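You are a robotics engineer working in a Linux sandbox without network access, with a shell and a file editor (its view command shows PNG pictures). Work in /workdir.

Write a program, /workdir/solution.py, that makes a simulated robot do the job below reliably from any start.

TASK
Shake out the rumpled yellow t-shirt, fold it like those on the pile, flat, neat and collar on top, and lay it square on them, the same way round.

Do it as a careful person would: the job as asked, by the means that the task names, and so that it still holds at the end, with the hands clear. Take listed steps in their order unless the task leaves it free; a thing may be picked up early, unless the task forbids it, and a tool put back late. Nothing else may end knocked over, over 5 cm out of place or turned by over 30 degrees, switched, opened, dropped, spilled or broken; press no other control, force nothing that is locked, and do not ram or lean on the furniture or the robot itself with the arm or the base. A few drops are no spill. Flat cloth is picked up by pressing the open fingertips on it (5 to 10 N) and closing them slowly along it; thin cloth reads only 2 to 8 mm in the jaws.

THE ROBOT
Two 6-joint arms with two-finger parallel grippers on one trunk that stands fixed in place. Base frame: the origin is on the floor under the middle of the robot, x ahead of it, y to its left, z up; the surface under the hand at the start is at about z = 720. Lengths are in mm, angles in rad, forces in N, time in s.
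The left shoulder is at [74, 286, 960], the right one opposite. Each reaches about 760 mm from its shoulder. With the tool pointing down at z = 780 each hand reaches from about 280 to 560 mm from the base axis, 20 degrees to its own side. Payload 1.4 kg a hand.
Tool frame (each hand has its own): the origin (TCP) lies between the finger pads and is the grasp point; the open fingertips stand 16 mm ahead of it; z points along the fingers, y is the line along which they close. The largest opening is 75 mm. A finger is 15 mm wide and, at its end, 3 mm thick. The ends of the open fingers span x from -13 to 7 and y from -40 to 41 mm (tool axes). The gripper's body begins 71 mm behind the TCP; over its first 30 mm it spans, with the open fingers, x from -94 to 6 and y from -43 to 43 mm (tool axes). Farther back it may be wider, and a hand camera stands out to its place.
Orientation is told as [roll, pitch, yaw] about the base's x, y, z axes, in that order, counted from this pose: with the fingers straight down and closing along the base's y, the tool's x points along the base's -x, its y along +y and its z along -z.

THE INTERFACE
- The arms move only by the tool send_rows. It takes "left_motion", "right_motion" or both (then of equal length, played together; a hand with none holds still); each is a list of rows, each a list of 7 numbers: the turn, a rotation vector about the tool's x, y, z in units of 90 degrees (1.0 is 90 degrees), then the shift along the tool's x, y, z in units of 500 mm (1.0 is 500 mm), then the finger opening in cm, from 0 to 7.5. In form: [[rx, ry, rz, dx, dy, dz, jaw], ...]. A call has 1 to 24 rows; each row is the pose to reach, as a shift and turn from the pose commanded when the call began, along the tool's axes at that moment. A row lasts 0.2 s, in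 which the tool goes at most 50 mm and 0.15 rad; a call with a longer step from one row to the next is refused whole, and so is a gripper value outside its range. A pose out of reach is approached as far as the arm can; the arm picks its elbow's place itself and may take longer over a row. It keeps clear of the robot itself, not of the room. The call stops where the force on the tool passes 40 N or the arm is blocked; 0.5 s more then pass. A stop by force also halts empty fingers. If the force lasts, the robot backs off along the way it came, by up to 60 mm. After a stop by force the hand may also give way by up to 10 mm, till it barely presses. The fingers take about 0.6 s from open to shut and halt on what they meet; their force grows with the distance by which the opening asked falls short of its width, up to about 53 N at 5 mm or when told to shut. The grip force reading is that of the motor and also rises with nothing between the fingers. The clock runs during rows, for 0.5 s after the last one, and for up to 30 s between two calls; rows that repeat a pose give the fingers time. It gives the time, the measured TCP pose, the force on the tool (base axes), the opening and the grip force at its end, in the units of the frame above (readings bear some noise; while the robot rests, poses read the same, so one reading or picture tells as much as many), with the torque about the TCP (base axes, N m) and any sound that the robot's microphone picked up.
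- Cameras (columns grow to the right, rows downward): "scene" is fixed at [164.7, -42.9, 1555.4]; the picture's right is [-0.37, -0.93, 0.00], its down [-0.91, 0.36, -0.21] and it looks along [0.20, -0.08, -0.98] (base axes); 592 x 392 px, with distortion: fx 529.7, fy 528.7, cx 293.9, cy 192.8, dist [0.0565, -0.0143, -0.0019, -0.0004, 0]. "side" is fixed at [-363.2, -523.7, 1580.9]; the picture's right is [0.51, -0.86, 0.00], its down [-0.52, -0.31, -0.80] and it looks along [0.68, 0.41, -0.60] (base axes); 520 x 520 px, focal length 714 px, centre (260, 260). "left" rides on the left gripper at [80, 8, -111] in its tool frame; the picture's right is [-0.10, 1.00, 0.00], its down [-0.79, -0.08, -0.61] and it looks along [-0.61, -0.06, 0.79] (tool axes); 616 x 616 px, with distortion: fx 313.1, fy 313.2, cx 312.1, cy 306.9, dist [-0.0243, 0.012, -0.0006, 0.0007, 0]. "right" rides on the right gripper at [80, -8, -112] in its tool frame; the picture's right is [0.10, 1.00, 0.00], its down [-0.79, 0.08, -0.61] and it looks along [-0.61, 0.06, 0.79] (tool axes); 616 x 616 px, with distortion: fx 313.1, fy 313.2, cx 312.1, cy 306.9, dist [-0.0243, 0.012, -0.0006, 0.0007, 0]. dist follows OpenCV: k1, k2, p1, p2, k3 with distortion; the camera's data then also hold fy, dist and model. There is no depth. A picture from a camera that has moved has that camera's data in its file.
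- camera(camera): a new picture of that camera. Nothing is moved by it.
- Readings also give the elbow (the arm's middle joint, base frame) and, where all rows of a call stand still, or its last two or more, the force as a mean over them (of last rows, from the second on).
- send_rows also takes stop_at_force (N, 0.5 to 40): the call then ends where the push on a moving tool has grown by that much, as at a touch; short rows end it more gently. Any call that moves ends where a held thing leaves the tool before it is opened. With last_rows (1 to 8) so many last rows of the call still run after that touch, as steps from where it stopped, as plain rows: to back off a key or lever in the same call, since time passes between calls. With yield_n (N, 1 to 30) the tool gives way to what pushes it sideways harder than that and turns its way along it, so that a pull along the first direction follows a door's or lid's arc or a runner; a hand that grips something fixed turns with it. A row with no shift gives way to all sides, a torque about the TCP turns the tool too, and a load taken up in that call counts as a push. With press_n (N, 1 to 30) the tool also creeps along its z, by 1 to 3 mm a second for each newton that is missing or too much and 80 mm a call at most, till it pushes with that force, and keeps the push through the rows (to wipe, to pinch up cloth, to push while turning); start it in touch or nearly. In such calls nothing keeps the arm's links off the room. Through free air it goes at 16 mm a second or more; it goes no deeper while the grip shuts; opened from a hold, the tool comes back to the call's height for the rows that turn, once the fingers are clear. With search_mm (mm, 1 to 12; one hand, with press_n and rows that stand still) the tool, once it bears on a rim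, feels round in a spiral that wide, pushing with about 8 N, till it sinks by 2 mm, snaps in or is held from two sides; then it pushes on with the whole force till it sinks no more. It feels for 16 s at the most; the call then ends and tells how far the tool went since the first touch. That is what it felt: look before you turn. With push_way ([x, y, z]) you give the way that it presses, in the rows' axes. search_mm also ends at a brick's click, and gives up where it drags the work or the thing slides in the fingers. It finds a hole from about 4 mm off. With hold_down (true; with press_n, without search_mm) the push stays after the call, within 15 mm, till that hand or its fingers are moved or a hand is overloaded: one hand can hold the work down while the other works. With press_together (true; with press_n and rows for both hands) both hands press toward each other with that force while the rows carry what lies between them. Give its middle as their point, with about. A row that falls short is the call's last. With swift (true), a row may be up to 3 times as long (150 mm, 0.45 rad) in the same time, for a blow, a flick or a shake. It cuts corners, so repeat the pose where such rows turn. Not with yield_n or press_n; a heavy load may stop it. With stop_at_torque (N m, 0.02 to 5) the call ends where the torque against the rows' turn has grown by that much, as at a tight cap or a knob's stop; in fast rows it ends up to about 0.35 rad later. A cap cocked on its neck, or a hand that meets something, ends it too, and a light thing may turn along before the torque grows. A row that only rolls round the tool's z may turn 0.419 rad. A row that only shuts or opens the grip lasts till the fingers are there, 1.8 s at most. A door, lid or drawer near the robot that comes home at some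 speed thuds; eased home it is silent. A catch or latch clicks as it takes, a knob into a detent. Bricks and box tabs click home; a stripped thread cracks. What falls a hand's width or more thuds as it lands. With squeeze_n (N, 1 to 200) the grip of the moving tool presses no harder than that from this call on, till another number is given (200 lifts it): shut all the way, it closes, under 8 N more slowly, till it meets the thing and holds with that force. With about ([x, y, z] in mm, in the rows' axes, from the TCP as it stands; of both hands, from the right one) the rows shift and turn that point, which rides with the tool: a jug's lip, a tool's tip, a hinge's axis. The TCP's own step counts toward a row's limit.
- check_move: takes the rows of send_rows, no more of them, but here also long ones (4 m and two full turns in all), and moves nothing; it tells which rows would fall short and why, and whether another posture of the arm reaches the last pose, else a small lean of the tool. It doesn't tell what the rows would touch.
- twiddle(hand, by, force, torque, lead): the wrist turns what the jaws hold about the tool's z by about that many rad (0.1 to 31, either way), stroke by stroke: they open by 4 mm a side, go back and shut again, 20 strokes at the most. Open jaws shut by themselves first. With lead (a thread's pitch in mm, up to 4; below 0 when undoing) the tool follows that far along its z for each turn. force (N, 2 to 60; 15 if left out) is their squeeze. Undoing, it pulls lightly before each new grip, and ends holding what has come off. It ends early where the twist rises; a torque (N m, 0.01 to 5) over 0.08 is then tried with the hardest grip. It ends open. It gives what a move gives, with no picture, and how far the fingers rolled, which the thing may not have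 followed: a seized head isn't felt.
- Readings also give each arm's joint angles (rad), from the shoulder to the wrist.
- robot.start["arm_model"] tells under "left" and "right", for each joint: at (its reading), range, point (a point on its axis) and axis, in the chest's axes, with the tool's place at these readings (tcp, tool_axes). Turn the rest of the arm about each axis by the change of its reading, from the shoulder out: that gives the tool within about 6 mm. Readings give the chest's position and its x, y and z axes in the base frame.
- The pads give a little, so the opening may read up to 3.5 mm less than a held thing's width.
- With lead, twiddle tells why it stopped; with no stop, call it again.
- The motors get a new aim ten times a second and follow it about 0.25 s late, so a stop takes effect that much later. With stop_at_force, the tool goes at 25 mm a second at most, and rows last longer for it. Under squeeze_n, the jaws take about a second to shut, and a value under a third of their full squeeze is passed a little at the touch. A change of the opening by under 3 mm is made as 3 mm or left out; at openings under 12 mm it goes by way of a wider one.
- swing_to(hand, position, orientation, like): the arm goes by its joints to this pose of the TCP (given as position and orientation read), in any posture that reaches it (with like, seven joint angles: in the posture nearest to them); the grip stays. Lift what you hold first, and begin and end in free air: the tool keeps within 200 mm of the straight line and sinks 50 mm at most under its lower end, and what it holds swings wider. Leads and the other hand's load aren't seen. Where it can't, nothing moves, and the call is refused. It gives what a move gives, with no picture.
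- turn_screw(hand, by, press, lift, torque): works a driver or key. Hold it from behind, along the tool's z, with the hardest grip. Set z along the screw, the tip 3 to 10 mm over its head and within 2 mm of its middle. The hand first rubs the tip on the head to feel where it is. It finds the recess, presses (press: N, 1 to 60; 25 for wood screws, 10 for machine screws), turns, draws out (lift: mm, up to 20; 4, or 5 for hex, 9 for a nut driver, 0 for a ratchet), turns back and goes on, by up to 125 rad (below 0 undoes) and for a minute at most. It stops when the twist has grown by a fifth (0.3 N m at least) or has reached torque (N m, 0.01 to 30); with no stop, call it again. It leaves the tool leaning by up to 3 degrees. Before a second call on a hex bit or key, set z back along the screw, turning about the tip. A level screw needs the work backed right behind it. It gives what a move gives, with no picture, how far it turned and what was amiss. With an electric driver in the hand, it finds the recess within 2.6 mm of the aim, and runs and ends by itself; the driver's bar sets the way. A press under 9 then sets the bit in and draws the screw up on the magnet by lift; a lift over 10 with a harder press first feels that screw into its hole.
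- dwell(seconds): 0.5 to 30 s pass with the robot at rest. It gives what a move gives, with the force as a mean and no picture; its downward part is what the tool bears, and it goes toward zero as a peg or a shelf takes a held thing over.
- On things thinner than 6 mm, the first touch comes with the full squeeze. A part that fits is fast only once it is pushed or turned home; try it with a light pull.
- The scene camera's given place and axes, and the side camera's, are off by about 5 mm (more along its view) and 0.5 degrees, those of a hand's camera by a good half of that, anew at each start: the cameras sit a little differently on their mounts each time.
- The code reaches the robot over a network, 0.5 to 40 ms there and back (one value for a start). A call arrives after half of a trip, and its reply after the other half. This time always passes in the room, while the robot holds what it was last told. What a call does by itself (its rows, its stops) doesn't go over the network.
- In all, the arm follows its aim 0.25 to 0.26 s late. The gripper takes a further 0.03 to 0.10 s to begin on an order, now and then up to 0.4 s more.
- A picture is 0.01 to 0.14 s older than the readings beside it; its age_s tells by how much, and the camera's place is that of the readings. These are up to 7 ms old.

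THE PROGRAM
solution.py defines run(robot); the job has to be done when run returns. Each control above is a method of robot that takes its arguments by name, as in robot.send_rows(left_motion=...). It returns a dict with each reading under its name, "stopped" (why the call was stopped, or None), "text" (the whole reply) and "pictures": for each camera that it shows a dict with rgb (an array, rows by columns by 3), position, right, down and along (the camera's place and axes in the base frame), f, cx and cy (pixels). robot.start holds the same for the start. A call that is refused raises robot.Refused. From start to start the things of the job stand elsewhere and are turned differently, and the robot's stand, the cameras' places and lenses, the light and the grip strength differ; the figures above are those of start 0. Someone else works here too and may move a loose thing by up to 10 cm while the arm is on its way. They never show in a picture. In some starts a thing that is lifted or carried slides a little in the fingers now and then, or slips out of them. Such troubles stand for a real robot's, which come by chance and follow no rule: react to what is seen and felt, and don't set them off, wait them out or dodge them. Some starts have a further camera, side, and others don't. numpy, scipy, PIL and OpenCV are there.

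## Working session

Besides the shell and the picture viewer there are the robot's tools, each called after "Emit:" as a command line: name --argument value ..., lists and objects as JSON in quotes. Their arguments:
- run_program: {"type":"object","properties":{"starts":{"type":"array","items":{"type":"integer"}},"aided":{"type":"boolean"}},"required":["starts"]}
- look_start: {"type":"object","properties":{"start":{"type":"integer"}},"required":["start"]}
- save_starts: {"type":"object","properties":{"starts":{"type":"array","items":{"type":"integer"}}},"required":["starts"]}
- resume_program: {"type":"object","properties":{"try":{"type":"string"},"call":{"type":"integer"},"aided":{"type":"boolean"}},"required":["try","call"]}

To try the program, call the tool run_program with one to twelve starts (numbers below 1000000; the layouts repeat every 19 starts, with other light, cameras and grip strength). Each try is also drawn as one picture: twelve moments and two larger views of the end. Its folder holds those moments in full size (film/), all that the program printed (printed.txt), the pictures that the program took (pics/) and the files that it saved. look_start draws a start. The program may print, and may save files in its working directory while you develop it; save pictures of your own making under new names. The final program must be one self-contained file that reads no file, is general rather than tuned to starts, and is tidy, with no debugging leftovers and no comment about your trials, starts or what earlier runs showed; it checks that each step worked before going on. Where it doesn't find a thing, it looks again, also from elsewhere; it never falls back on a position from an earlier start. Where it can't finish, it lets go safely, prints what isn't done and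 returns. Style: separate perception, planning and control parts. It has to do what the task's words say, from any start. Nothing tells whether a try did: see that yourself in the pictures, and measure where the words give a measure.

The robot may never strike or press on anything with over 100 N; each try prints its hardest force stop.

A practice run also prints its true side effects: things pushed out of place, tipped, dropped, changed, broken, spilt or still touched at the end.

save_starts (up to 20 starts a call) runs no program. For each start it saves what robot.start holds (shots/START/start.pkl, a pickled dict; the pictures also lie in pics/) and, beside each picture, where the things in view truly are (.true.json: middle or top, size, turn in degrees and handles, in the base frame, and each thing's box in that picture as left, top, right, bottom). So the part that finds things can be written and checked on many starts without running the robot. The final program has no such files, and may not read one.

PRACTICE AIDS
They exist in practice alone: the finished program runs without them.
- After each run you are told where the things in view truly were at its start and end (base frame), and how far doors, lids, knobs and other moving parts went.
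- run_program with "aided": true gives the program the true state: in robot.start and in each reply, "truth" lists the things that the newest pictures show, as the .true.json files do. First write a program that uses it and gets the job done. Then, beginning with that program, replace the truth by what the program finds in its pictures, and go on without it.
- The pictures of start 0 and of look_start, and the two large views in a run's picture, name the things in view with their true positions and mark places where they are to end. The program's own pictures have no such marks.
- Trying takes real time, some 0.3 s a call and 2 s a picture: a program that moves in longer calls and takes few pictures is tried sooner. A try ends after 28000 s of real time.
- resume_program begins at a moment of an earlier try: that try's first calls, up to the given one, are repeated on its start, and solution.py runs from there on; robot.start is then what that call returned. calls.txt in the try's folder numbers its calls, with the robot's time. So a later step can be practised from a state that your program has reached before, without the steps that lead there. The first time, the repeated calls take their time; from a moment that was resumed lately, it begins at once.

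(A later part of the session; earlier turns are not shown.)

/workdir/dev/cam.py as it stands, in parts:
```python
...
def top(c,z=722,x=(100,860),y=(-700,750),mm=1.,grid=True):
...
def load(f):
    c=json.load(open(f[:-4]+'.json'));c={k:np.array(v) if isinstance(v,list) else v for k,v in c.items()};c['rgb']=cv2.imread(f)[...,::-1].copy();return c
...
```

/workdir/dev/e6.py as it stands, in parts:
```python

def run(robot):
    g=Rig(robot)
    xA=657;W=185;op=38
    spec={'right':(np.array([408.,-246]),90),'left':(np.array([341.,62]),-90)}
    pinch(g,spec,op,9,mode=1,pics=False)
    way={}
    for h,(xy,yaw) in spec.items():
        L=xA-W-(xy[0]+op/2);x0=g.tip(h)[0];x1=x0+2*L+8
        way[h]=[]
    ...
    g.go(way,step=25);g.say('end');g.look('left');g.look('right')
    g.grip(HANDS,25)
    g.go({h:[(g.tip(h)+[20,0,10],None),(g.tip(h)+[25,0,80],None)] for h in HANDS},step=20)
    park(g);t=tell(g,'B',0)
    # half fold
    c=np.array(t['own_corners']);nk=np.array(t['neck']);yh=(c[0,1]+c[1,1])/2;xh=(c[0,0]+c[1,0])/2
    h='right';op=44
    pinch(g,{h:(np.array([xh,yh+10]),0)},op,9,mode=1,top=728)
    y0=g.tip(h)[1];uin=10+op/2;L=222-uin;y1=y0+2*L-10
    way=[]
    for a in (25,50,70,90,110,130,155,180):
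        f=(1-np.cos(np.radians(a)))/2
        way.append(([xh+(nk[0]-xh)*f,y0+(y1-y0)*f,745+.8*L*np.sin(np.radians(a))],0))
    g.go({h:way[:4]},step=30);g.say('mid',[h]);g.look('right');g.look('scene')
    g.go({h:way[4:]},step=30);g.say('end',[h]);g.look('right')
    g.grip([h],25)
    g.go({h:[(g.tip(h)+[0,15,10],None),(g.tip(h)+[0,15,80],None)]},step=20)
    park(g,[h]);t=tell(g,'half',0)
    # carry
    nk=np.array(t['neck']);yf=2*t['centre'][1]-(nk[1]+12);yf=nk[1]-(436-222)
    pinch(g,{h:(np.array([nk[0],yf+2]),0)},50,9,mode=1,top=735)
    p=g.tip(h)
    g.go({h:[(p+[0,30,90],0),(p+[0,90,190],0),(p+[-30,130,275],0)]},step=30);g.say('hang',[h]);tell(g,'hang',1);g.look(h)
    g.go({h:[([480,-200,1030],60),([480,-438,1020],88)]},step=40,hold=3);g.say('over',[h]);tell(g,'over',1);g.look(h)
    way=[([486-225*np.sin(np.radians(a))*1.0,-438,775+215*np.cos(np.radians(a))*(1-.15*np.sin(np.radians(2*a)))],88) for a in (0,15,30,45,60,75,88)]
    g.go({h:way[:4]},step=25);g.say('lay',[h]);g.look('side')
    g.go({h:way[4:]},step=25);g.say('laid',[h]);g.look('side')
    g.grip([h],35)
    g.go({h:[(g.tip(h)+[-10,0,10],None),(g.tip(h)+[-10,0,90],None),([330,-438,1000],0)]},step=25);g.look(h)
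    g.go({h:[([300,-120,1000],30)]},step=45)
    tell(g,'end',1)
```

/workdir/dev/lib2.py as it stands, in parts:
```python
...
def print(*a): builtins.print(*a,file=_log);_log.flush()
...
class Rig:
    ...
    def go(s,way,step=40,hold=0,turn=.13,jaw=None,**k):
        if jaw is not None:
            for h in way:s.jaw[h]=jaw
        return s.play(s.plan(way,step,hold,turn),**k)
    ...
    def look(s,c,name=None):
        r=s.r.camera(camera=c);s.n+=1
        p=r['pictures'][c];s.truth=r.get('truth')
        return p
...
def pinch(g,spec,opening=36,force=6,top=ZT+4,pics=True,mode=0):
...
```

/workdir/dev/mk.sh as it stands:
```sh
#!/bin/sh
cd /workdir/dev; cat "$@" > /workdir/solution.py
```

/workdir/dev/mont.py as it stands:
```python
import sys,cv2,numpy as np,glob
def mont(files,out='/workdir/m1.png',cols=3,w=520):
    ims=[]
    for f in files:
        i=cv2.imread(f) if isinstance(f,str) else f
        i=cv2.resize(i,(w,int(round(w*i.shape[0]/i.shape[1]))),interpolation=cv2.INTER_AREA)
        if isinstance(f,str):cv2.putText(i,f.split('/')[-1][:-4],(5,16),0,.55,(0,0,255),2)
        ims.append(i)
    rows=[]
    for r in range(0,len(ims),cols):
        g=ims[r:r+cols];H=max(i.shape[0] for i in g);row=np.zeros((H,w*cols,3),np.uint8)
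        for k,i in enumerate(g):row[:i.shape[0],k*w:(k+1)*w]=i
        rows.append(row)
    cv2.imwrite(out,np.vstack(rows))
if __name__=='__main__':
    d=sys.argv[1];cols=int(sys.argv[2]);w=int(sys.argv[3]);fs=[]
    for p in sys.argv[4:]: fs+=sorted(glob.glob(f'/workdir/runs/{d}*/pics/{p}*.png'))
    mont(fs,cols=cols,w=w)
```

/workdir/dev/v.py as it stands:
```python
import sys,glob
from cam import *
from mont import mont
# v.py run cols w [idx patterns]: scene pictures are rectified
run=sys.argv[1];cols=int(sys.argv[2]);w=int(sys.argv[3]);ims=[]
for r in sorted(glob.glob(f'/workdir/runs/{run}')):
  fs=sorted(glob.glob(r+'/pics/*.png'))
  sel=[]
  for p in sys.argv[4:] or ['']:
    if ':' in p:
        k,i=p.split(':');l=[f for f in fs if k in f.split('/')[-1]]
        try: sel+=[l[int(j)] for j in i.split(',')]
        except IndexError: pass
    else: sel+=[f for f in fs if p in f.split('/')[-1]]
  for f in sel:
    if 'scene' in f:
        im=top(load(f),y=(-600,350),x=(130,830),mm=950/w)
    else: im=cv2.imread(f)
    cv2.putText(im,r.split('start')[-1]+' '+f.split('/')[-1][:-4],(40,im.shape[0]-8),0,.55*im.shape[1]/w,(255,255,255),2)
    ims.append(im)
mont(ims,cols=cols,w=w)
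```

Emit:
resume_program --try "007_start9" --call 30 --aided true

```text
start 9: the program ran to its end; ended at 110 s after 55 calls; force stops 0; side effects: none; picture: runs/009_start9/film.png
truly, at the start (base frame, mm): yellow t-shirt middle [437.0, -45.0, 722.0], its own corners (two of the hem, then the upper outer ends) [[205.0, 121.0, 722.0], [206.0, -212.0, 722.0], [553.0, -297.0, 723.0], [551.0, 208.0, 723.0]], the middle of its top edge [640.0, -45.0, 722.0], 100% lying open; folded yellow t-shirt middle [371.0, -438.0, 751.0], turned -89.0 degrees; folded yellow t-shirt middle [369.0, -435.0, 730.0], turned -91.0 degrees; checked tea towel middle [364.0, 410.0, 733.0], its own corners [[203.0, 304.0, 721.0], [487.0, 263.0, 721.0], [517.0, 516.0, 721.0], [240.0, 529.0, 721.0]], 48% lying open
truly, at the end (base frame, mm): yellow t-shirt middle [548.0, 31.0, 733.0], its own corners (two of the hem, then the upper outer ends) [[576.0, 166.0, 729.0], [518.0, 149.0, 724.0], [586.0, 28.0, 740.0], [482.0, 51.0, 729.0]], the middle of its top edge [547.0, 126.0, 723.0], 26% lying open; checked tea towel middle [364.0, 410.0, 733.0], its own corners [[203.0, 304.0, 721.0], [487.0, 263.0, 721.0], [517.0, 516.0, 721.0], [240.0, 529.0, 721.0]], 48% lying open; folded yellow t-shirt middle [371.0, -438.0, 751.0], turned -89.0 degrees; folded yellow t-shirt middle [369.0, -435.0, 730.0], turned -91.0 degrees
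```

```bash
cd /workdir/dev; cat ../runs/009_start9/log.txt; python3 v.py 009_start9 5 330
```

```text
[2] t=45.3 down |r [ 409 -247 728] d[ 1 -1 2] dr0.5 F[-1 -0 1] w37.4 0.0 |l [338 60 728] d[-3 -2 2] dr0.4 F[-1 1 -0] w36.9 0.0
[3] t=46.6 press |r [ 410 -248 719] d[ 2 -2 -7] dr0.5 F[-4 1 5] w37.2 0.0
[4] t=47.8 shut |r [ 413 -247 720] d[ 5 -1 -6] dr0.8 F[-1 -1 6] w2.4 51.8
[5] t=49.1 press |l [338 60 722] d[-3 -2 -4] dr0.3 F[-0 1 5] w36.9 0.1
[6] t=50.6 shut |l [338 60 721] d[-3 -2 -5] dr0.3 F[-1 -0 4] w2.0 52.2
[7] t=51.7 up |r [ 408 -249 744] d[ 0 -3 -2] dr0.6 F[-0 0 -0] w2.4 52.2 |l [337 61 744] d[-4 -1 -2] dr0.3 F[-0 0 -0] w2.0 51.9
[8] t=55.6 end |l [568 57 739] d[-5 -5 2] dr0.9 F[-4 2 0] w1.9 51.5 |r [ 505 -247 740] d[-1 -1 3] dr0.8 F[-3 -1 0] w2.4 51.9
TRUTH 14 B {'centre': [548, -47, 728], 'top_z': 751, 'own_corners': [[566, -277, 727], [525, -268, 737], [584, 51, 751], [483, 72, 733]], 'lies_open': 0.5, 'neck': [547, 146, 723]} real 156
[16] t=66.8 down |r [ 542 -263 730] d[-3 -0 -0] dr0.6 F[-4 -1 1] w44.4 0.1
[17] t=68.2 press |r [ 544 -263 723] d[-2 -0 -7] dr0.4 F[2 1 2] w44.4 0.1
[19] t=69.3 shut |r [ 544 -261 723] d[-2 1 -7] dr0.7 F[ 1 -0 5] w3.7 52.2
[20] t=70.5 up |r [ 541 -262 742] d[-4 0 -2] dr0.7 F[ 4 1 -1] w3.7 52.5
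[22] t=73.4 mid |r [543 -80 900] d[-3 -2 3] dr0.7 F[ 2 1 -0] w3.7 51.6
[25] t=76.4 end |r [547 104 754] d[ 0 -4 9] dr0.8 F[-2 -2 0] w3.6 51.5
TRUTH 30 half {'centre': [548, 31, 733], 'top_z': 764, 'own_corners': [[576, 167, 729], [518, 149, 724], [587, 28, 740], [482, 51, 729]], 'lies_open': 0.26, 'neck': [547, 126, 723]} real 288
[32] t=87.2 down |r [542 -88 744] d[-5 -2 7] dr0.5 F[-4 -2 0] w49.6 0.0
[33] t=88.5 press |r [544 -87 732] d[-3 -1 -5] dr0.4 F[-1 -1 0] w49.6 0.0
[35] t=89.7 shut |r [544 -87 729] d[-3 -1 -8] dr0.4 F[-1 -0 -0] w0.0 39.9
[36] t=90.8 up |r [540 -88 755] d[-7 -2 -2] dr0.9 F[-1 -1 -0] w0.0 40.1
[38] t=93.8 hang |r [ 516  43 1033] d[-1 -1 1] dr0.7 F[-1 -1 -2] w0.0 40.7
TRUTH 39 hang {'centre': [548, 31, 733], 'top_z': 764, 'own_corners': [[576, 166, 729], [518, 149, 724], [586, 28, 740], [482, 51, 729]], 'lies_open': 0.26, 'neck': [547, 126, 723]} real 325
[42] t=98.2 over |r [ 473 -440 1026] d[-7 -2 6] dr0.8 F[-1 0 -0] w0.0 40.1
TRUTH 43 over {'centre': [548, 31, 733], 'top_z': 764, 'own_corners': [[576, 166, 729], [518, 149, 724], [586, 28, 740], [482, 51, 729]], 'lies_open': 0.26, 'neck': [547, 126, 723]} real 333
[46] t=101.0 lay |r [ 322 -440 909] d[-4 -2 4] dr0.8 F[ 1 -0 1] w0.0 39.8
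[48] t=103.0 laid |r [ 256 -438 790] d[-5 0 7] dr0.6 F[-1 -0 1] w0.0 40.0
TRUTH 54 end {'centre': [548, 31, 733], 'top_z': 764, 'own_corners': [[576, 166, 729], [518, 149, 724], [586, 28, 740], [482, 51, 729]], 'lies_open': 0.26, 'neck': [547, 126, 723]} real 353
```

View /workdir/m1.png

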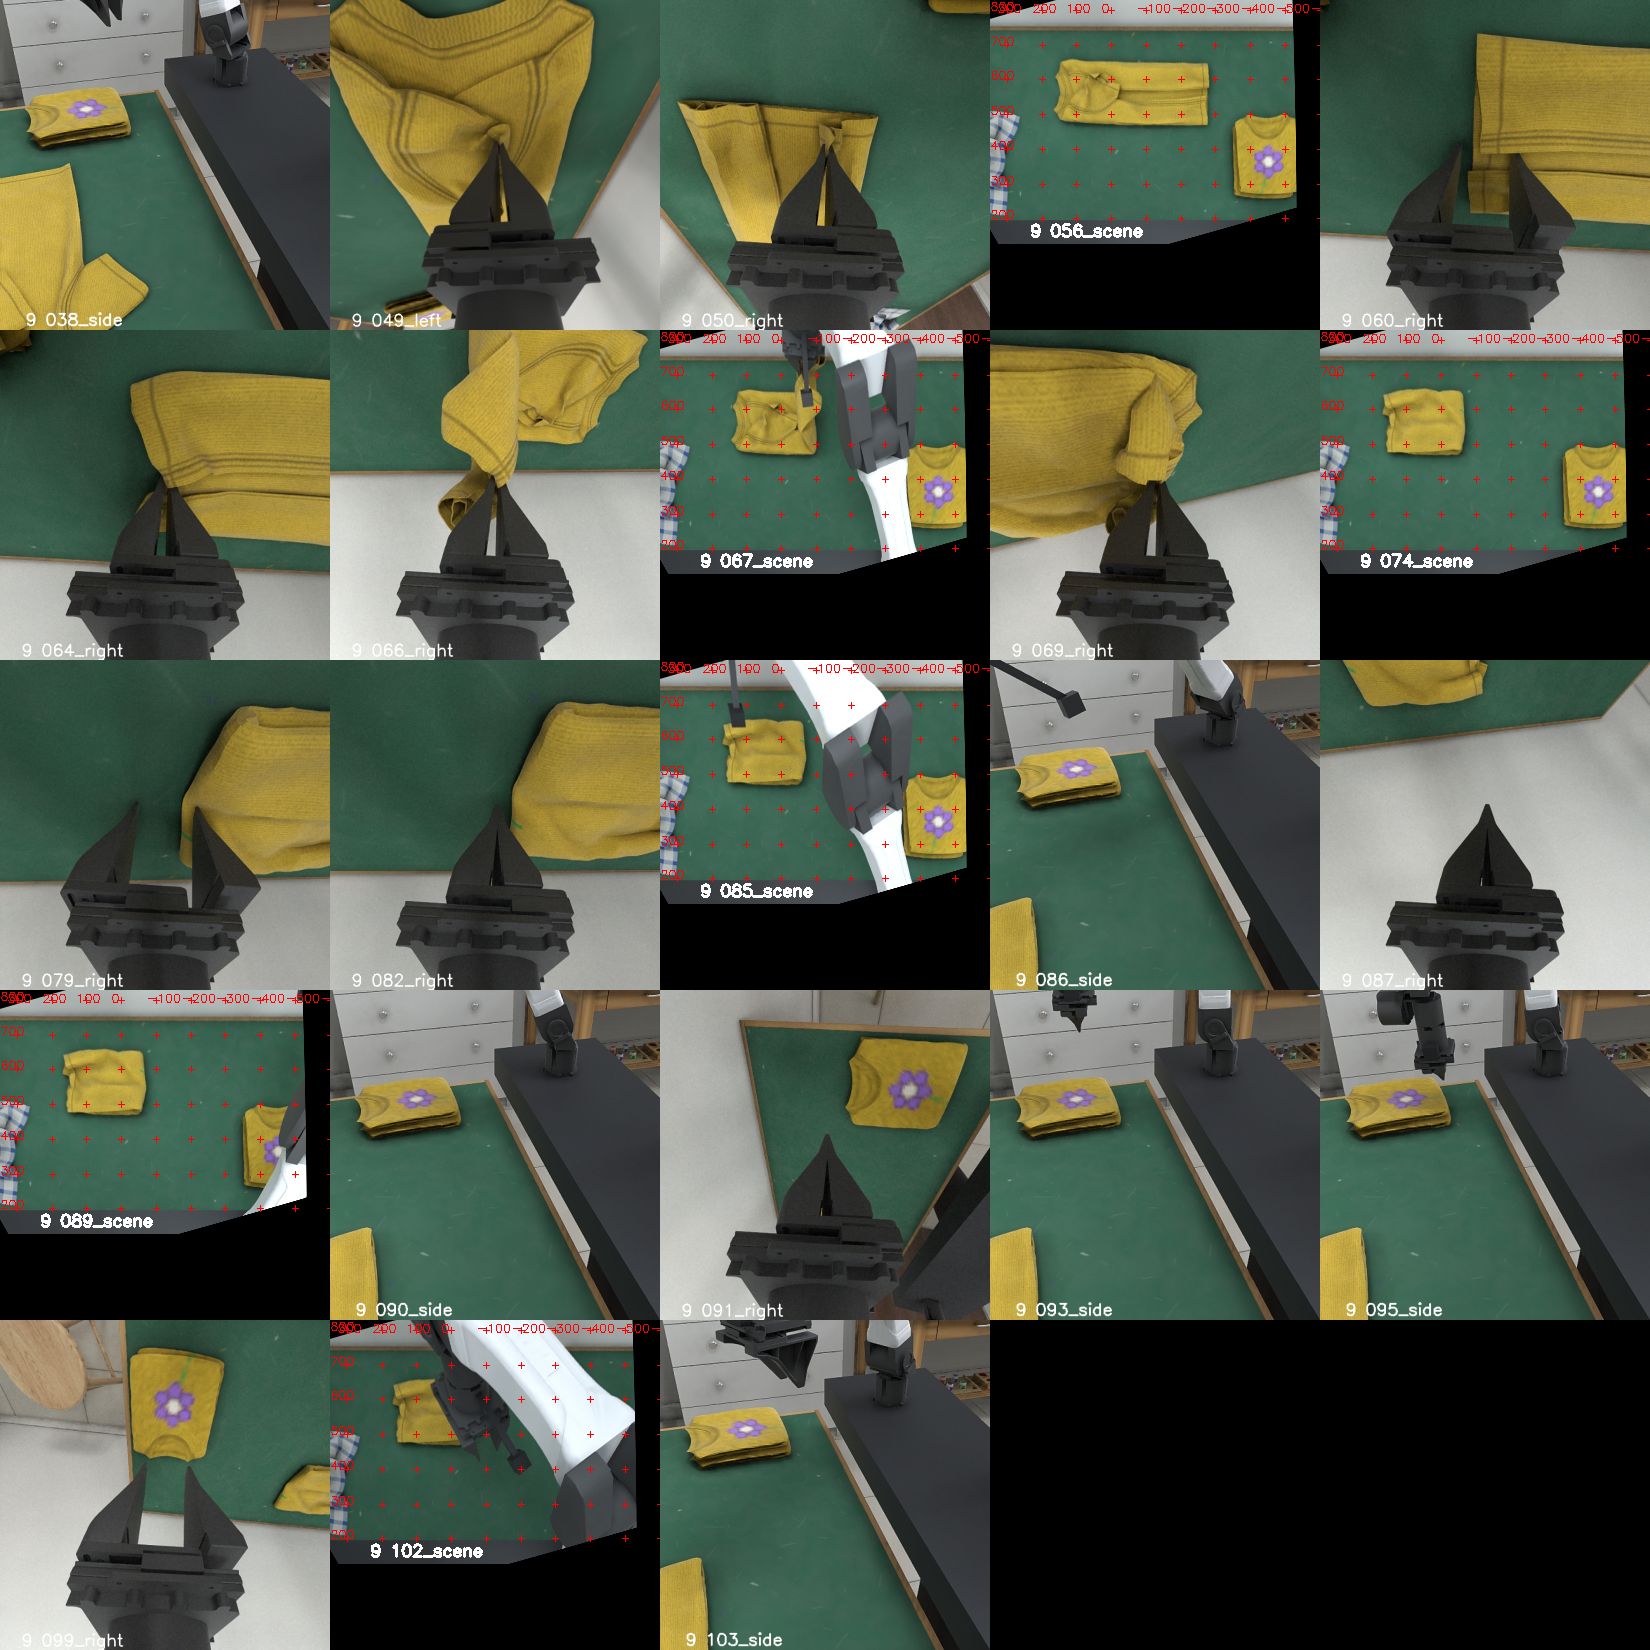

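```bash
cd /workdir/dev; python3 -c "
from cam import *
from mont import mont
R='/workdir/runs/009_start9/'
ims=[top(load(R+'pics/%s_scene.png'%n),y=(-320,220),x=(400,720),mm=.75) for n in ('056','074')]
ims+=[R+'pics/066_right.png',R+'pics/069_right.png']
mont(ims,cols=2,w=620)
"; ls ../runs/009_start9/film
```

```text
00_40s.png
01_51s.png
02_56s.png
03_63s.png
04_69s.png
05_79s.png
06_83s.png
07_94s.png
08_94s.png
09_104s.png
10_110s.png
11_110s.png
```

View /workdir/m1.png

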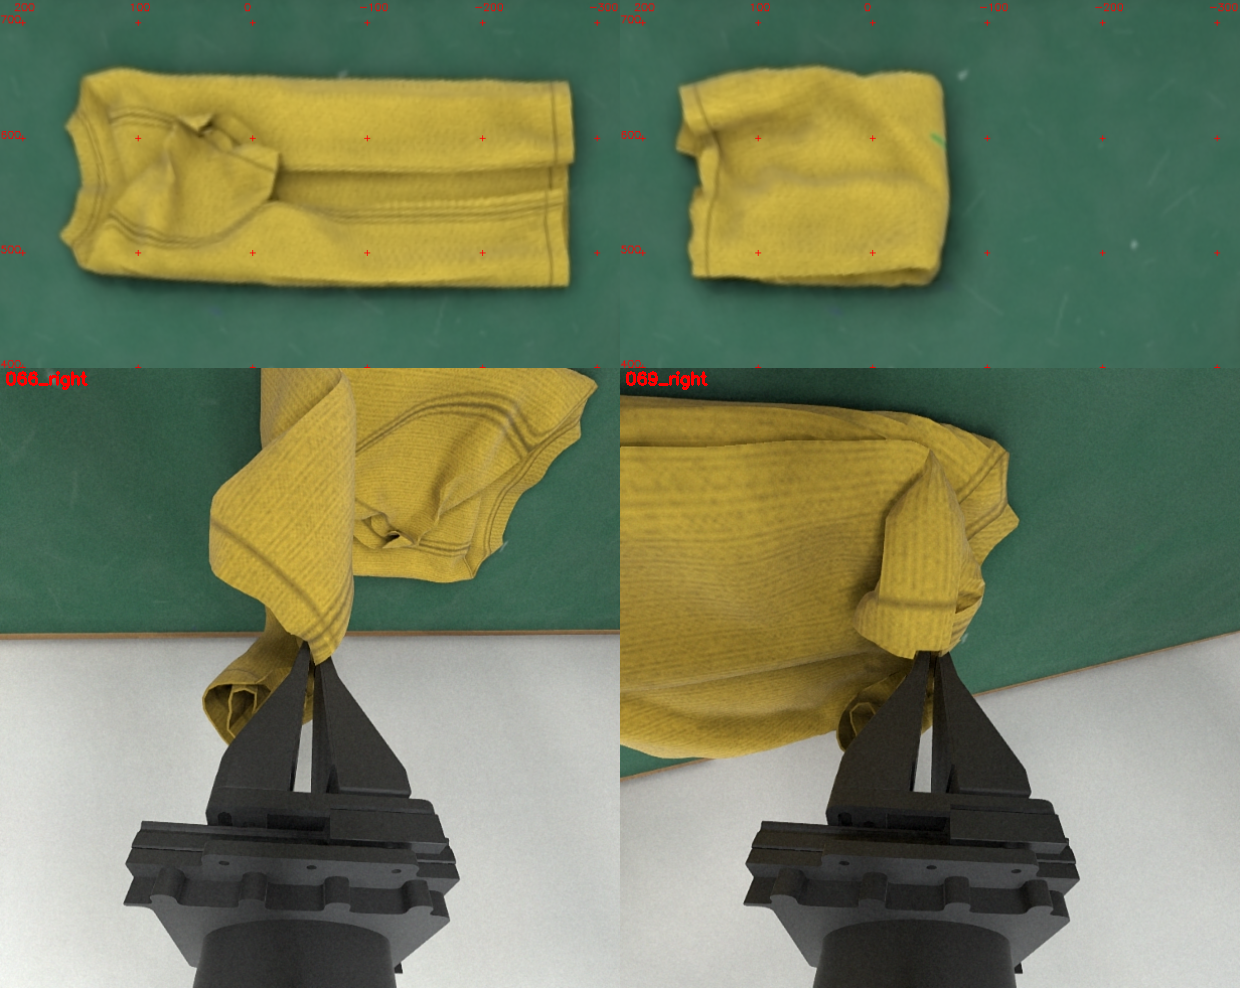

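View /workdir/runs/009_start9/film.png

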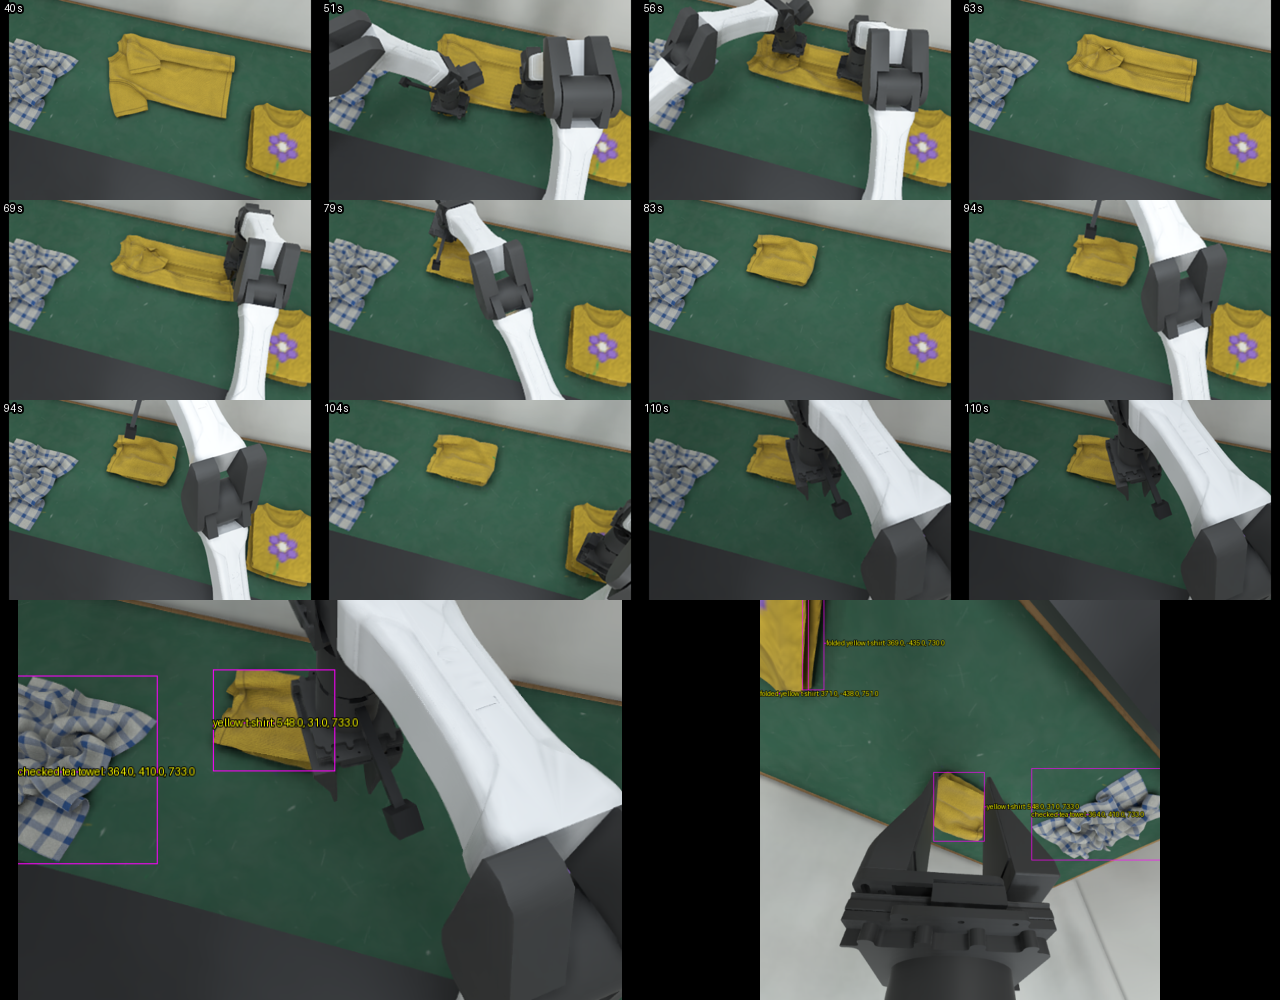

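```bash
cd /workdir/dev; python3 - <<'EOF'
s=open('e6.py').read()
s=s.replace("y1=y0+2*L-10","y1=y0+2*L-52")
s=s.replace("""nk=np.array(t['neck']);yf=2*t['centre'][1]-(nk[1]+12);yf=nk[1]-(436-222)
    pinch(g,{h:(np.array([nk[0],yf+2]),0)},50,9,mode=1,top=735)""","""nk=np.array(t['neck']);P=blob(g.look('scene'),np.array(t['centre'][:2]),735);m=np.abs(P[:,0]-nk[0])<30;yf=P[m,1].min();print('fold edge',yf,P.min(0),P.max(0))
    pinch(g,{h:(np.array([nk[0],yf+4]),0)},60,9,mode=1,top=735)""")
s=s.replace("def run(robot):","""def blob(c,near,z):
    im=top(c,z=z,x=(130,830),y=(-600,450),grid=False);hsv=cv2.cvtColor(im,cv2.COLOR_BGR2HSV)
    m=((hsv[...,0]>15)&(hsv[...,0]<36)&(hsv[...,1]>110)&(hsv[...,2]>70)).astype(np.uint8)
    n,l=cv2.connectedComponents(cv2.morphologyEx(m,cv2.MORPH_OPEN,np.ones((5,5))))
    k=l[int(830-near[0]),int(450-near[1])];r,q=np.nonzero(l==k)
    return np.c_[830-r,450-q]
def run(robot):""")
s=s.replace("g.go({h:[([300,-120,1000],30)]},step=45)","g.go({h:[([300,-100,1000],30),([250,40,1000],30)]},step=45)")
open('e6.py','w').write(s)
EOF
head -18 cam.py > cam0.py; tail -3 cam0.py; ./mk.sh lib2.py cam0.py e6.py
```

```text
                k=int((y[1]-b)/mm);cv2.drawMarker(im,(k,r),(0,0,255),0,7);cv2.putText(im,str(b),(k-10,12),0,.4,(0,0,255),1)
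    return im
import json,glob
```

Emit:
resume_program --try "007_start9" --call 30 --aided true

```text
start 9: the program ran to its end; ended at 109 s after 56 calls; force stops 0; side effects: none; picture: runs/010_start9/film.png
truly, at the start (base frame, mm): yellow t-shirt middle [437.0, -45.0, 722.0], its own corners (two of the hem, then the upper outer ends) [[205.0, 121.0, 722.0], [206.0, -212.0, 722.0], [553.0, -297.0, 723.0], [551.0, 208.0, 723.0]], the middle of its top edge [640.0, -45.0, 722.0], 100% lying open; folded yellow t-shirt middle [371.0, -438.0, 751.0], turned -89.0 degrees; folded yellow t-shirt middle [369.0, -435.0, 730.0], turned -91.0 degrees; checked tea towel middle [364.0, 410.0, 733.0], its own corners [[203.0, 304.0, 721.0], [487.0, 263.0, 721.0], [517.0, 516.0, 721.0], [240.0, 529.0, 721.0]], 48% lying open
truly, at the end (base frame, mm): yellow t-shirt middle [383.0, -441.0, 787.0], its own corners (two of the hem, then the upper outer ends) [[403.0, -412.0, 763.0], [365.0, -446.0, 765.0], [423.0, -436.0, 765.0], [456.0, -445.0, 798.0]], the middle of its top edge [506.0, -421.0, 749.0], 22% lying open; checked tea towel middle [364.0, 410.0, 733.0], its own corners [[203.0, 304.0, 721.0], [487.0, 263.0, 721.0], [517.0, 516.0, 721.0], [240.0, 529.0, 721.0]], 48% lying open
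```

```bash
cd /workdir/dev; tail -n +9 ../runs/010_start9/log.txt; python3 v.py 010_start9 4 380 scene:2 right:-7,-6,-4,-3,-2,-1 side:1,2,3,4,5
```

```text
[16] t=65.9 down |r [ 543 -261 732] d[-3 -1 2] dr0.5 F[-3 -0 1] w44.2 0.1
[17] t=67.2 press |r [ 544 -261 722] d[-2 -0 -8] dr0.3 F[-1 0 2] w44.2 0.1
[19] t=68.2 shut |r [ 545 -260 723] d[-1 0 -7] dr0.5 F[ 1 -0 4] w3.6 52.2
[20] t=69.5 up |r [ 541 -260 741] d[-5 0 -2] dr0.8 F[-4 0 -0] w3.6 52.5
[22] t=72.2 mid |r [543 -97 901] d[-3 -1 4] dr0.7 F[ 2 1 -0] w3.6 51.6
[25] t=74.8 end |r [546 65 755] d[ 0 -2 10] dr0.4 F[-1 -1 -0] w3.6 51.5
TRUTH 30 half {'centre': [549, 18, 734], 'top_z': 775, 'own_corners': [[581, 143, 731], [544, 94, 759], [587, 28, 741], [479, 51, 725]], 'lies_open': 0.25, 'neck': [546, 124, 724]} real 340
fold edge -79 [464 -79] [655 142]
[33] t=85.4 down |r [542 -76 746] d[-4 -1 9] dr0.5 F[-2 -1 0] w59.5 0.2
[34] t=86.8 press |r [542 -77 732] d[-4 -2 -5] dr0.4 F[-3 -1 1] w59.5 0.0
[36] t=87.9 shut |r [543 -76 730] d[-3 -1 -7] dr0.4 F[-1 0 -1] w1.9 52.0
[37] t=89.0 up |r [539 -77 756] d[-6 -2 -2] dr0.7 F[0 0 0] w1.9 51.5
[39] t=92.0 hang |r [ 514  51 1029] d[-2 -4 -4] dr1.9 F[-3 -3 -2] w1.9 52.0
TRUTH 40 hang {'centre': [517, 55, 895], 'top_z': 1039, 'own_corners': [[558, 113, 788], [504, 135, 801], [557, 59, 863], [496, 20, 855]], 'lies_open': 0.11, 'neck': [512, 28, 778]} real 427
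[43] t=96.4 over |r [ 472 -439 1023] d[-7 -1 3] dr0.9 F[-0 0 -0] w1.9 51.7
TRUTH 44 over {'centre': [472, -449, 883], 'top_z': 1032, 'own_corners': [[410, -439, 771], [379, -465, 807], [460, -417, 833], [517, -462, 843]], 'lies_open': 0.11, 'neck': [518, -460, 767]} real 463
[47] t=99.2 lay |r [ 325 -440 908] d[-2 -2 4] dr0.3 F[1 1 1] w1.9 52.1
[49] t=101.2 laid |r [ 260 -438 789] d[-1 -0 7] dr0.7 F[-1 0 1] w1.9 51.6
TRUTH 55 end {'centre': [383, -441, 787], 'top_z': 826, 'own_corners': [[403, -412, 763], [365, -446, 765], [423, -436, 765], [456, -445, 798]], 'lies_open': 0.22, 'neck': [506, -421, 749]} real 536
```

View /workdir/m1.png

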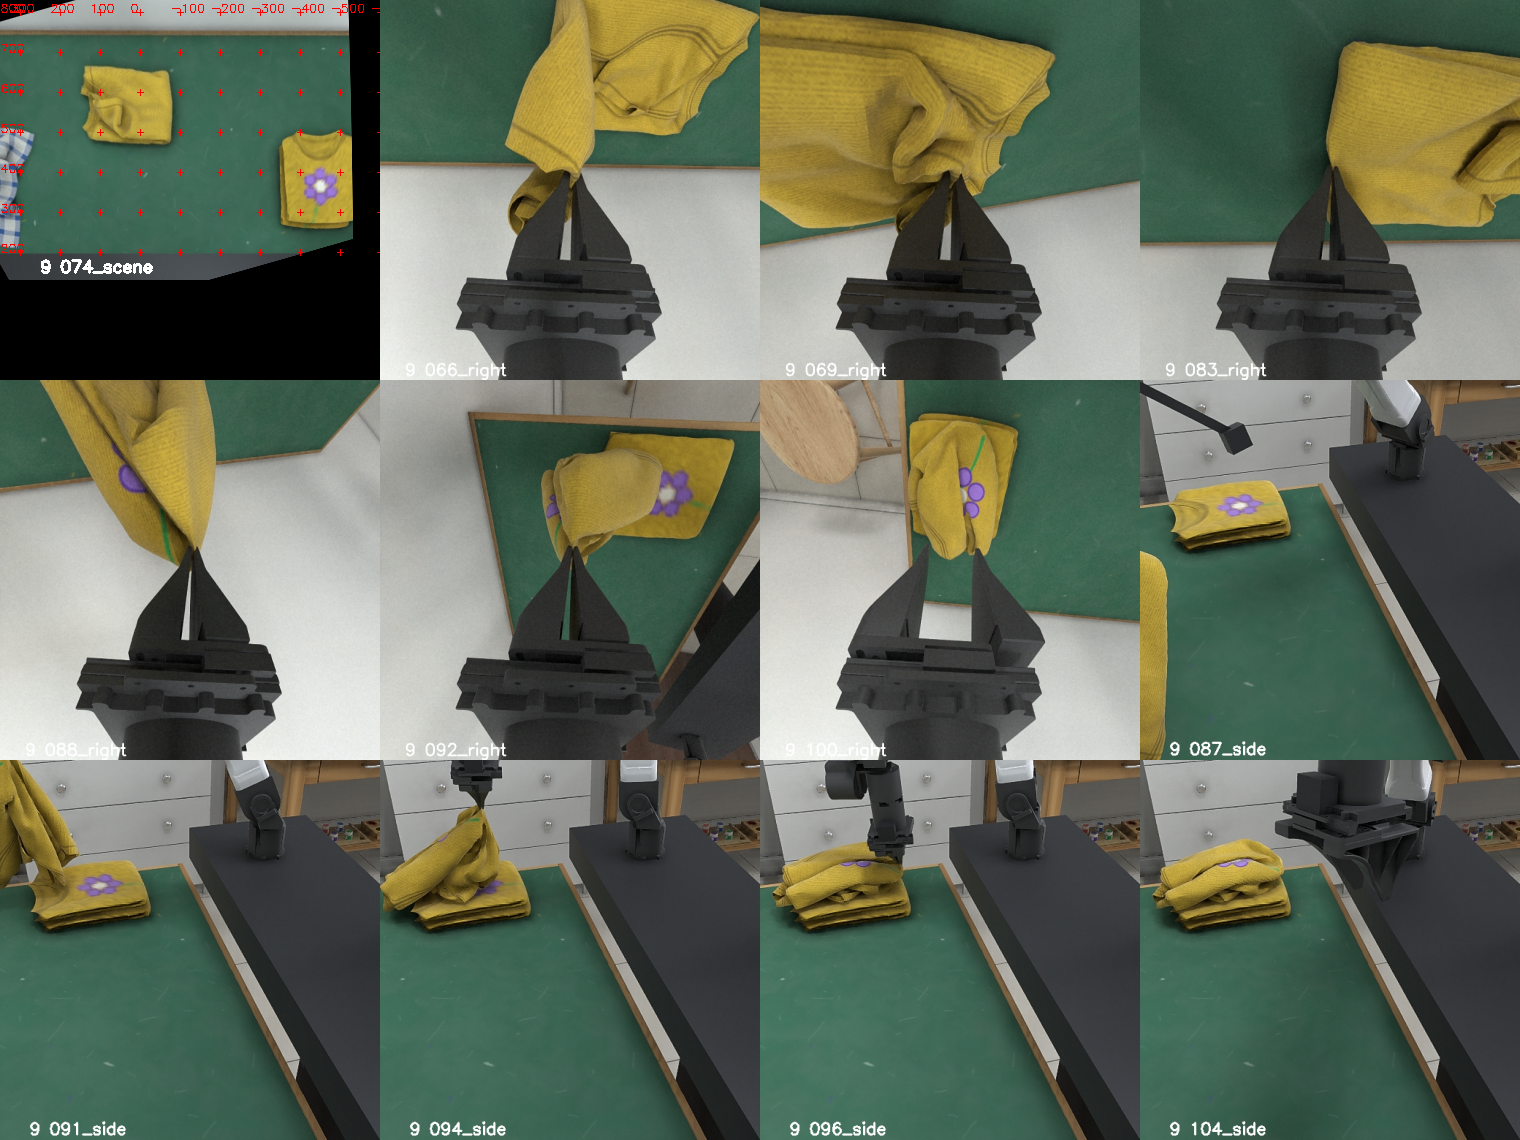

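```bash
cd /workdir; python3 - <<'EOF'
import json,glob,numpy as np,pickle
for s in range(19):
    T={}
    for f in glob.glob(f'shots/{s}/pics/*.true.json'):
        d=json.load(open(f));d=d if isinstance(d,list) else d.get('things',d)
        for t in d:T[(t['name'],t['centre'][2]>745 if 'folded' in t['name'] else 0)]=t
    sh=T[('yellow t-shirt',0)];p=T.get(('folded yellow t-shirt',True));tw=T.get(('checked tea towel',0))
    c=np.array(sh['own_corners'])
    print(s,'hem',c[:2].mean(0)[:2],'pile',p and p['centre'],'towel ymin',tw and min(q[1] for q in tw['own_corners']))
print(p)
EOF
cat dev/kin.py
```

```text
0 hem [190.5 -63.5] pile [371.0, -488.0, 751.0] towel ymin 214.0
1 hem [190.    5.5] pile [371.0, -388.0, 751.0] towel ymin 313.0
2 hem [197.  -12.5] pile [371.0, -438.0, 751.0] towel ymin 263.0
3 hem [203.   20.5] pile [371.0, -388.0, 751.0] towel ymin 313.0
4 hem [225. -43.] pile [421.0, -438.0, 751.0] towel ymin 263.0
5 hem [204.  -15.5] pile [371.0, -438.0, 751.0] towel ymin 263.0
6 hem [165.   18.5] pile [371.0, -388.0, 751.0] towel ymin 313.0
7 hem [171.5 -31.5] pile [371.0, -438.0, 751.0] towel ymin 263.0
8 hem [234.5 -80. ] pile [421.0, -488.0, 751.0] towel ymin 213.0
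9 hem [205.5 -45.5] pile [371.0, -438.0, 751.0] towel ymin 263.0
10 hem [170.   10.5] pile [371.0, -388.0, 751.0] towel ymin 313.0
11 hem [323.  -92.5] pile [471.0, -488.0, 751.0] towel ymin 213.0
12 hem [153.  -40.5] pile [371.0, -438.0, 751.0] towel ymin 263.0
13 hem [184.   60.5] pile [371.0, -338.0, 751.0] towel ymin 363.0
14 hem [162.5 -78. ] pile [371.0, -488.0, 751.0] towel ymin 214.0
15 hem [165.5  61.5] pile [371.0, -338.0, 751.0] towel ymin 363.0
16 hem [315.5  48.5] pile [471.0, -338.0, 751.0] towel ymin None
17 hem [228.5  99.5] pile [371.0, -288.0, 751.0] towel ymin 413.0
18 hem [322.5 145. ] pile [371.0, -388.0, 751.0] towel ymin 313.0
{'name': 'folded yellow t-shirt', 'centre': [371.0, -388.0, 751.0], 'size': [189.0, 229.0, 21.0], 'yaw': -89.0, 'tilt': 0, 'foot_top_z': [741.0, 762.0], 'box': [-1, 273, 26, 318]}
import numpy as np, pickle
from scipy.spatial.transform import Rotation as Rot
R0=np.diag([-1.,1,-1])
def rot(axis,a):
    x,y,z=axis;K=np.array([[0,-z,y],[z,0,-x],[-y,x,0]]);return np.eye(3)+np.sin(a)*K+(1-np.cos(a))*K@K
class Arm:
    J=[0,1,3,4,5,6]
    def __init__(s,m,chest):
        s.at=np.array(m['at'])[s.J];s.rng=np.array(m['range'])[s.J];s.pt=np.array(m['point'])[s.J]+chest
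        s.ax=np.array(m['axis'])[s.J];s.ax/=np.linalg.norm(s.ax,axis=1)[:,None]
        s.tcp=np.array(m['tcp'])+chest;s.R=Rot.from_matrix(np.array(m['tool_axes']).T).as_matrix()
    def fk(s,q):
        R=np.eye(3);t=np.zeros(3);P=[];A=[]
        for p,a,d in zip(s.pt,s.ax,q-s.at):
            P.append(R@p+t);A.append(R@a)
            r=rot(a,d);t=t+R@(p-r@p);R=R@r
        return R@s.tcp+t,R@s.R,np.array(P),np.array(A)
    def ik(s,p,R,q=None):
        q=s.at.copy() if q is None else q.copy()
        for i in range(60):
            t,r,P,A=s.fk(q)
            e=np.r_[p-t,200*Rot.from_matrix(R@r.T).as_rotvec()]
            if np.linalg.norm(e)<.3:break
            J=np.vstack([np.cross(A,t-P).T,200*A.T])
            dq=np.linalg.solve(J.T@J+100*np.eye(6),J.T@e)
            q=np.clip(q+dq*min(1,.4/np.abs(dq).max()),s.rng[:,0]+.02,s.rng[:,1]-.02)
        return q,np.linalg.norm(e)
def ori(yaw,tilt=0,lean=0):
    return rot([0,0,1],yaw)@rot([0,1,0],-tilt)@rot([1,0,0],lean)@R0
if __name__=='__main__':
    d=pickle.load(open('../shots/0/start.pkl','rb'))
    a=Arm(d['arm_model']['right'],np.array(d['chest position']))
    for z in (736,800,950,1100,1200,1300):
      for tilt in (-20,0,15,30,45,60,90):
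        ok=[]
        q=a.at.copy();q[0]=0;q[5]=0
        for r in range(100,800,10):
            qq,e=a.ik(np.array([60+r,-300,z]),ori(0,np.radians(tilt)),q)
            if e<1:ok.append(r)
        print(z,tilt,(ok[0],ok[-1]) if ok else None,end=' | ')
      print()
    for yaw in (90,):
      for tilt in (-30,0,30):
       for lean in (-45,-30,-15,0,15,30,45):
        ok=[]
        q=a.at.copy();q[0]=0;q[5]=0
        for r in range(100,800,10):
            qq,e=a.ik(np.array([60+r,-300,736]),ori(np.radians(yaw),np.radians(tilt),np.radians(lean)),q)
            if e<1:ok.append(r)
        print(yaw,tilt,lean,(ok[0],ok[-1]) if ok else None,end=' | ')
       print()
```

```bash
cd /workdir; python3 - <<'EOF'
import pickle,numpy as np
np.set_printoptions(precision=3,suppress=True,linewidth=150)
for s in (0,5):
  d=pickle.load(open(f'shots/{s}/start.pkl','rb'))
  m=d['arm_model']['right']
  for k in m: print(k,np.array(m[k]).tolist())
  print(d['chest position'],d['chest axes'])
print([k for k in d])
EOF
```

```text
at [0.07557, 0.46007, 0.0, 1.45037, 1.23133, 1.57725, 0.07627]
range [[-2.58309, 3.01942], [-1.53589, 2.05949], [0.0, 0.0], [0.03491, 3.05433], [-1.53589, 1.53589], [0.03491, 3.10669], [-2.05949, 2.05949]]
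point [[60.0, -300.0, -40.9], [79.9, -298.5, 0.0], [79.9, -298.5, 0.0], [196.8, -289.6, 236.5], [447.1, -270.7, 211.5], [486.5, -267.7, 137.5], [447.1, -270.9, 102.2]]
axis [[0.0, 0.0, 1.0], [-0.0755, 0.9971, 0.0], [0.0, 0.0, 0.0], [-0.0755, 0.9971, 0.0], [-0.0755, 0.9971, 0.0], [-0.9971, -0.0755, 0.0002], [0.0003, -0.0064, -1.0]]
slides [False, False, False, False, False, False, False]
tcp [403.1, -271.7, -28.8]
tool_axes [[-1.0, 0.0007, -0.0003], [0.0007, 1.0, -0.0064], [0.0003, -0.0064, -1.0]]
[-0.1, 0.1, 960.1] [[1.0, 0.0, 0.0], [0.0, 1.0, 0.0], [0.0, 0.0, 1.0]]
at [0.50719, 0.22742, 0.0, 1.41668, 1.49418, 1.56434, 0.50737]
range [[-2.58309, 3.01942], [-1.53589, 2.05949], [0.0, 0.0], [0.03491, 3.05433], [-1.53589, 1.53589], [0.03491, 3.10669], [-2.05949, 2.05949]]
point [[60.0, -300.0, -40.9], [77.5, -290.3, 0.0], [77.5, -290.3, 0.0], [129.5, -261.4, 257.2], [346.9, -140.6, 299.1], [381.7, -121.3, 225.2], [347.2, -140.2, 189.8]]
axis [[0.0, 0.0, 1.0], [-0.4857, 0.8742, 0.0], [0.0, 0.0, 0.0], [-0.4857, 0.8742, 0.0], [-0.4857, 0.8742, 0.0], [-0.8741, -0.4857, -0.0032], [-0.0003, 0.0072, -1.0]]
slides [False, False, False, False, False, False, False]
tcp [303.1, -139.3, 58.8]
tool_axes [[-1.0, 0.0003, 0.0003], [0.0003, 1.0, 0.0072], [-0.0003, 0.0072, -1.0]]
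[0.0, 0.1, 960.0] [[1.0, -0.0004, 0.0], [0.0004, 1.0, 0.0], [0.0, 0.0, 1.0]]
['stopped', 'text', 'time', 'left_position', 'left_orientation', 'left_wrist_force', 'left_moment', 'left_grip_width', 'left_finger_force', 'left_joint angles', 'left_elbow', 'right_position', 'right_orientation', 'right_wrist_force', 'right_moment', 'right_grip_width', 'right_finger_force', 'right_joint angles', 'right_elbow', 'chest position', 'chest axes', 'pictures', 'arm_model']
```

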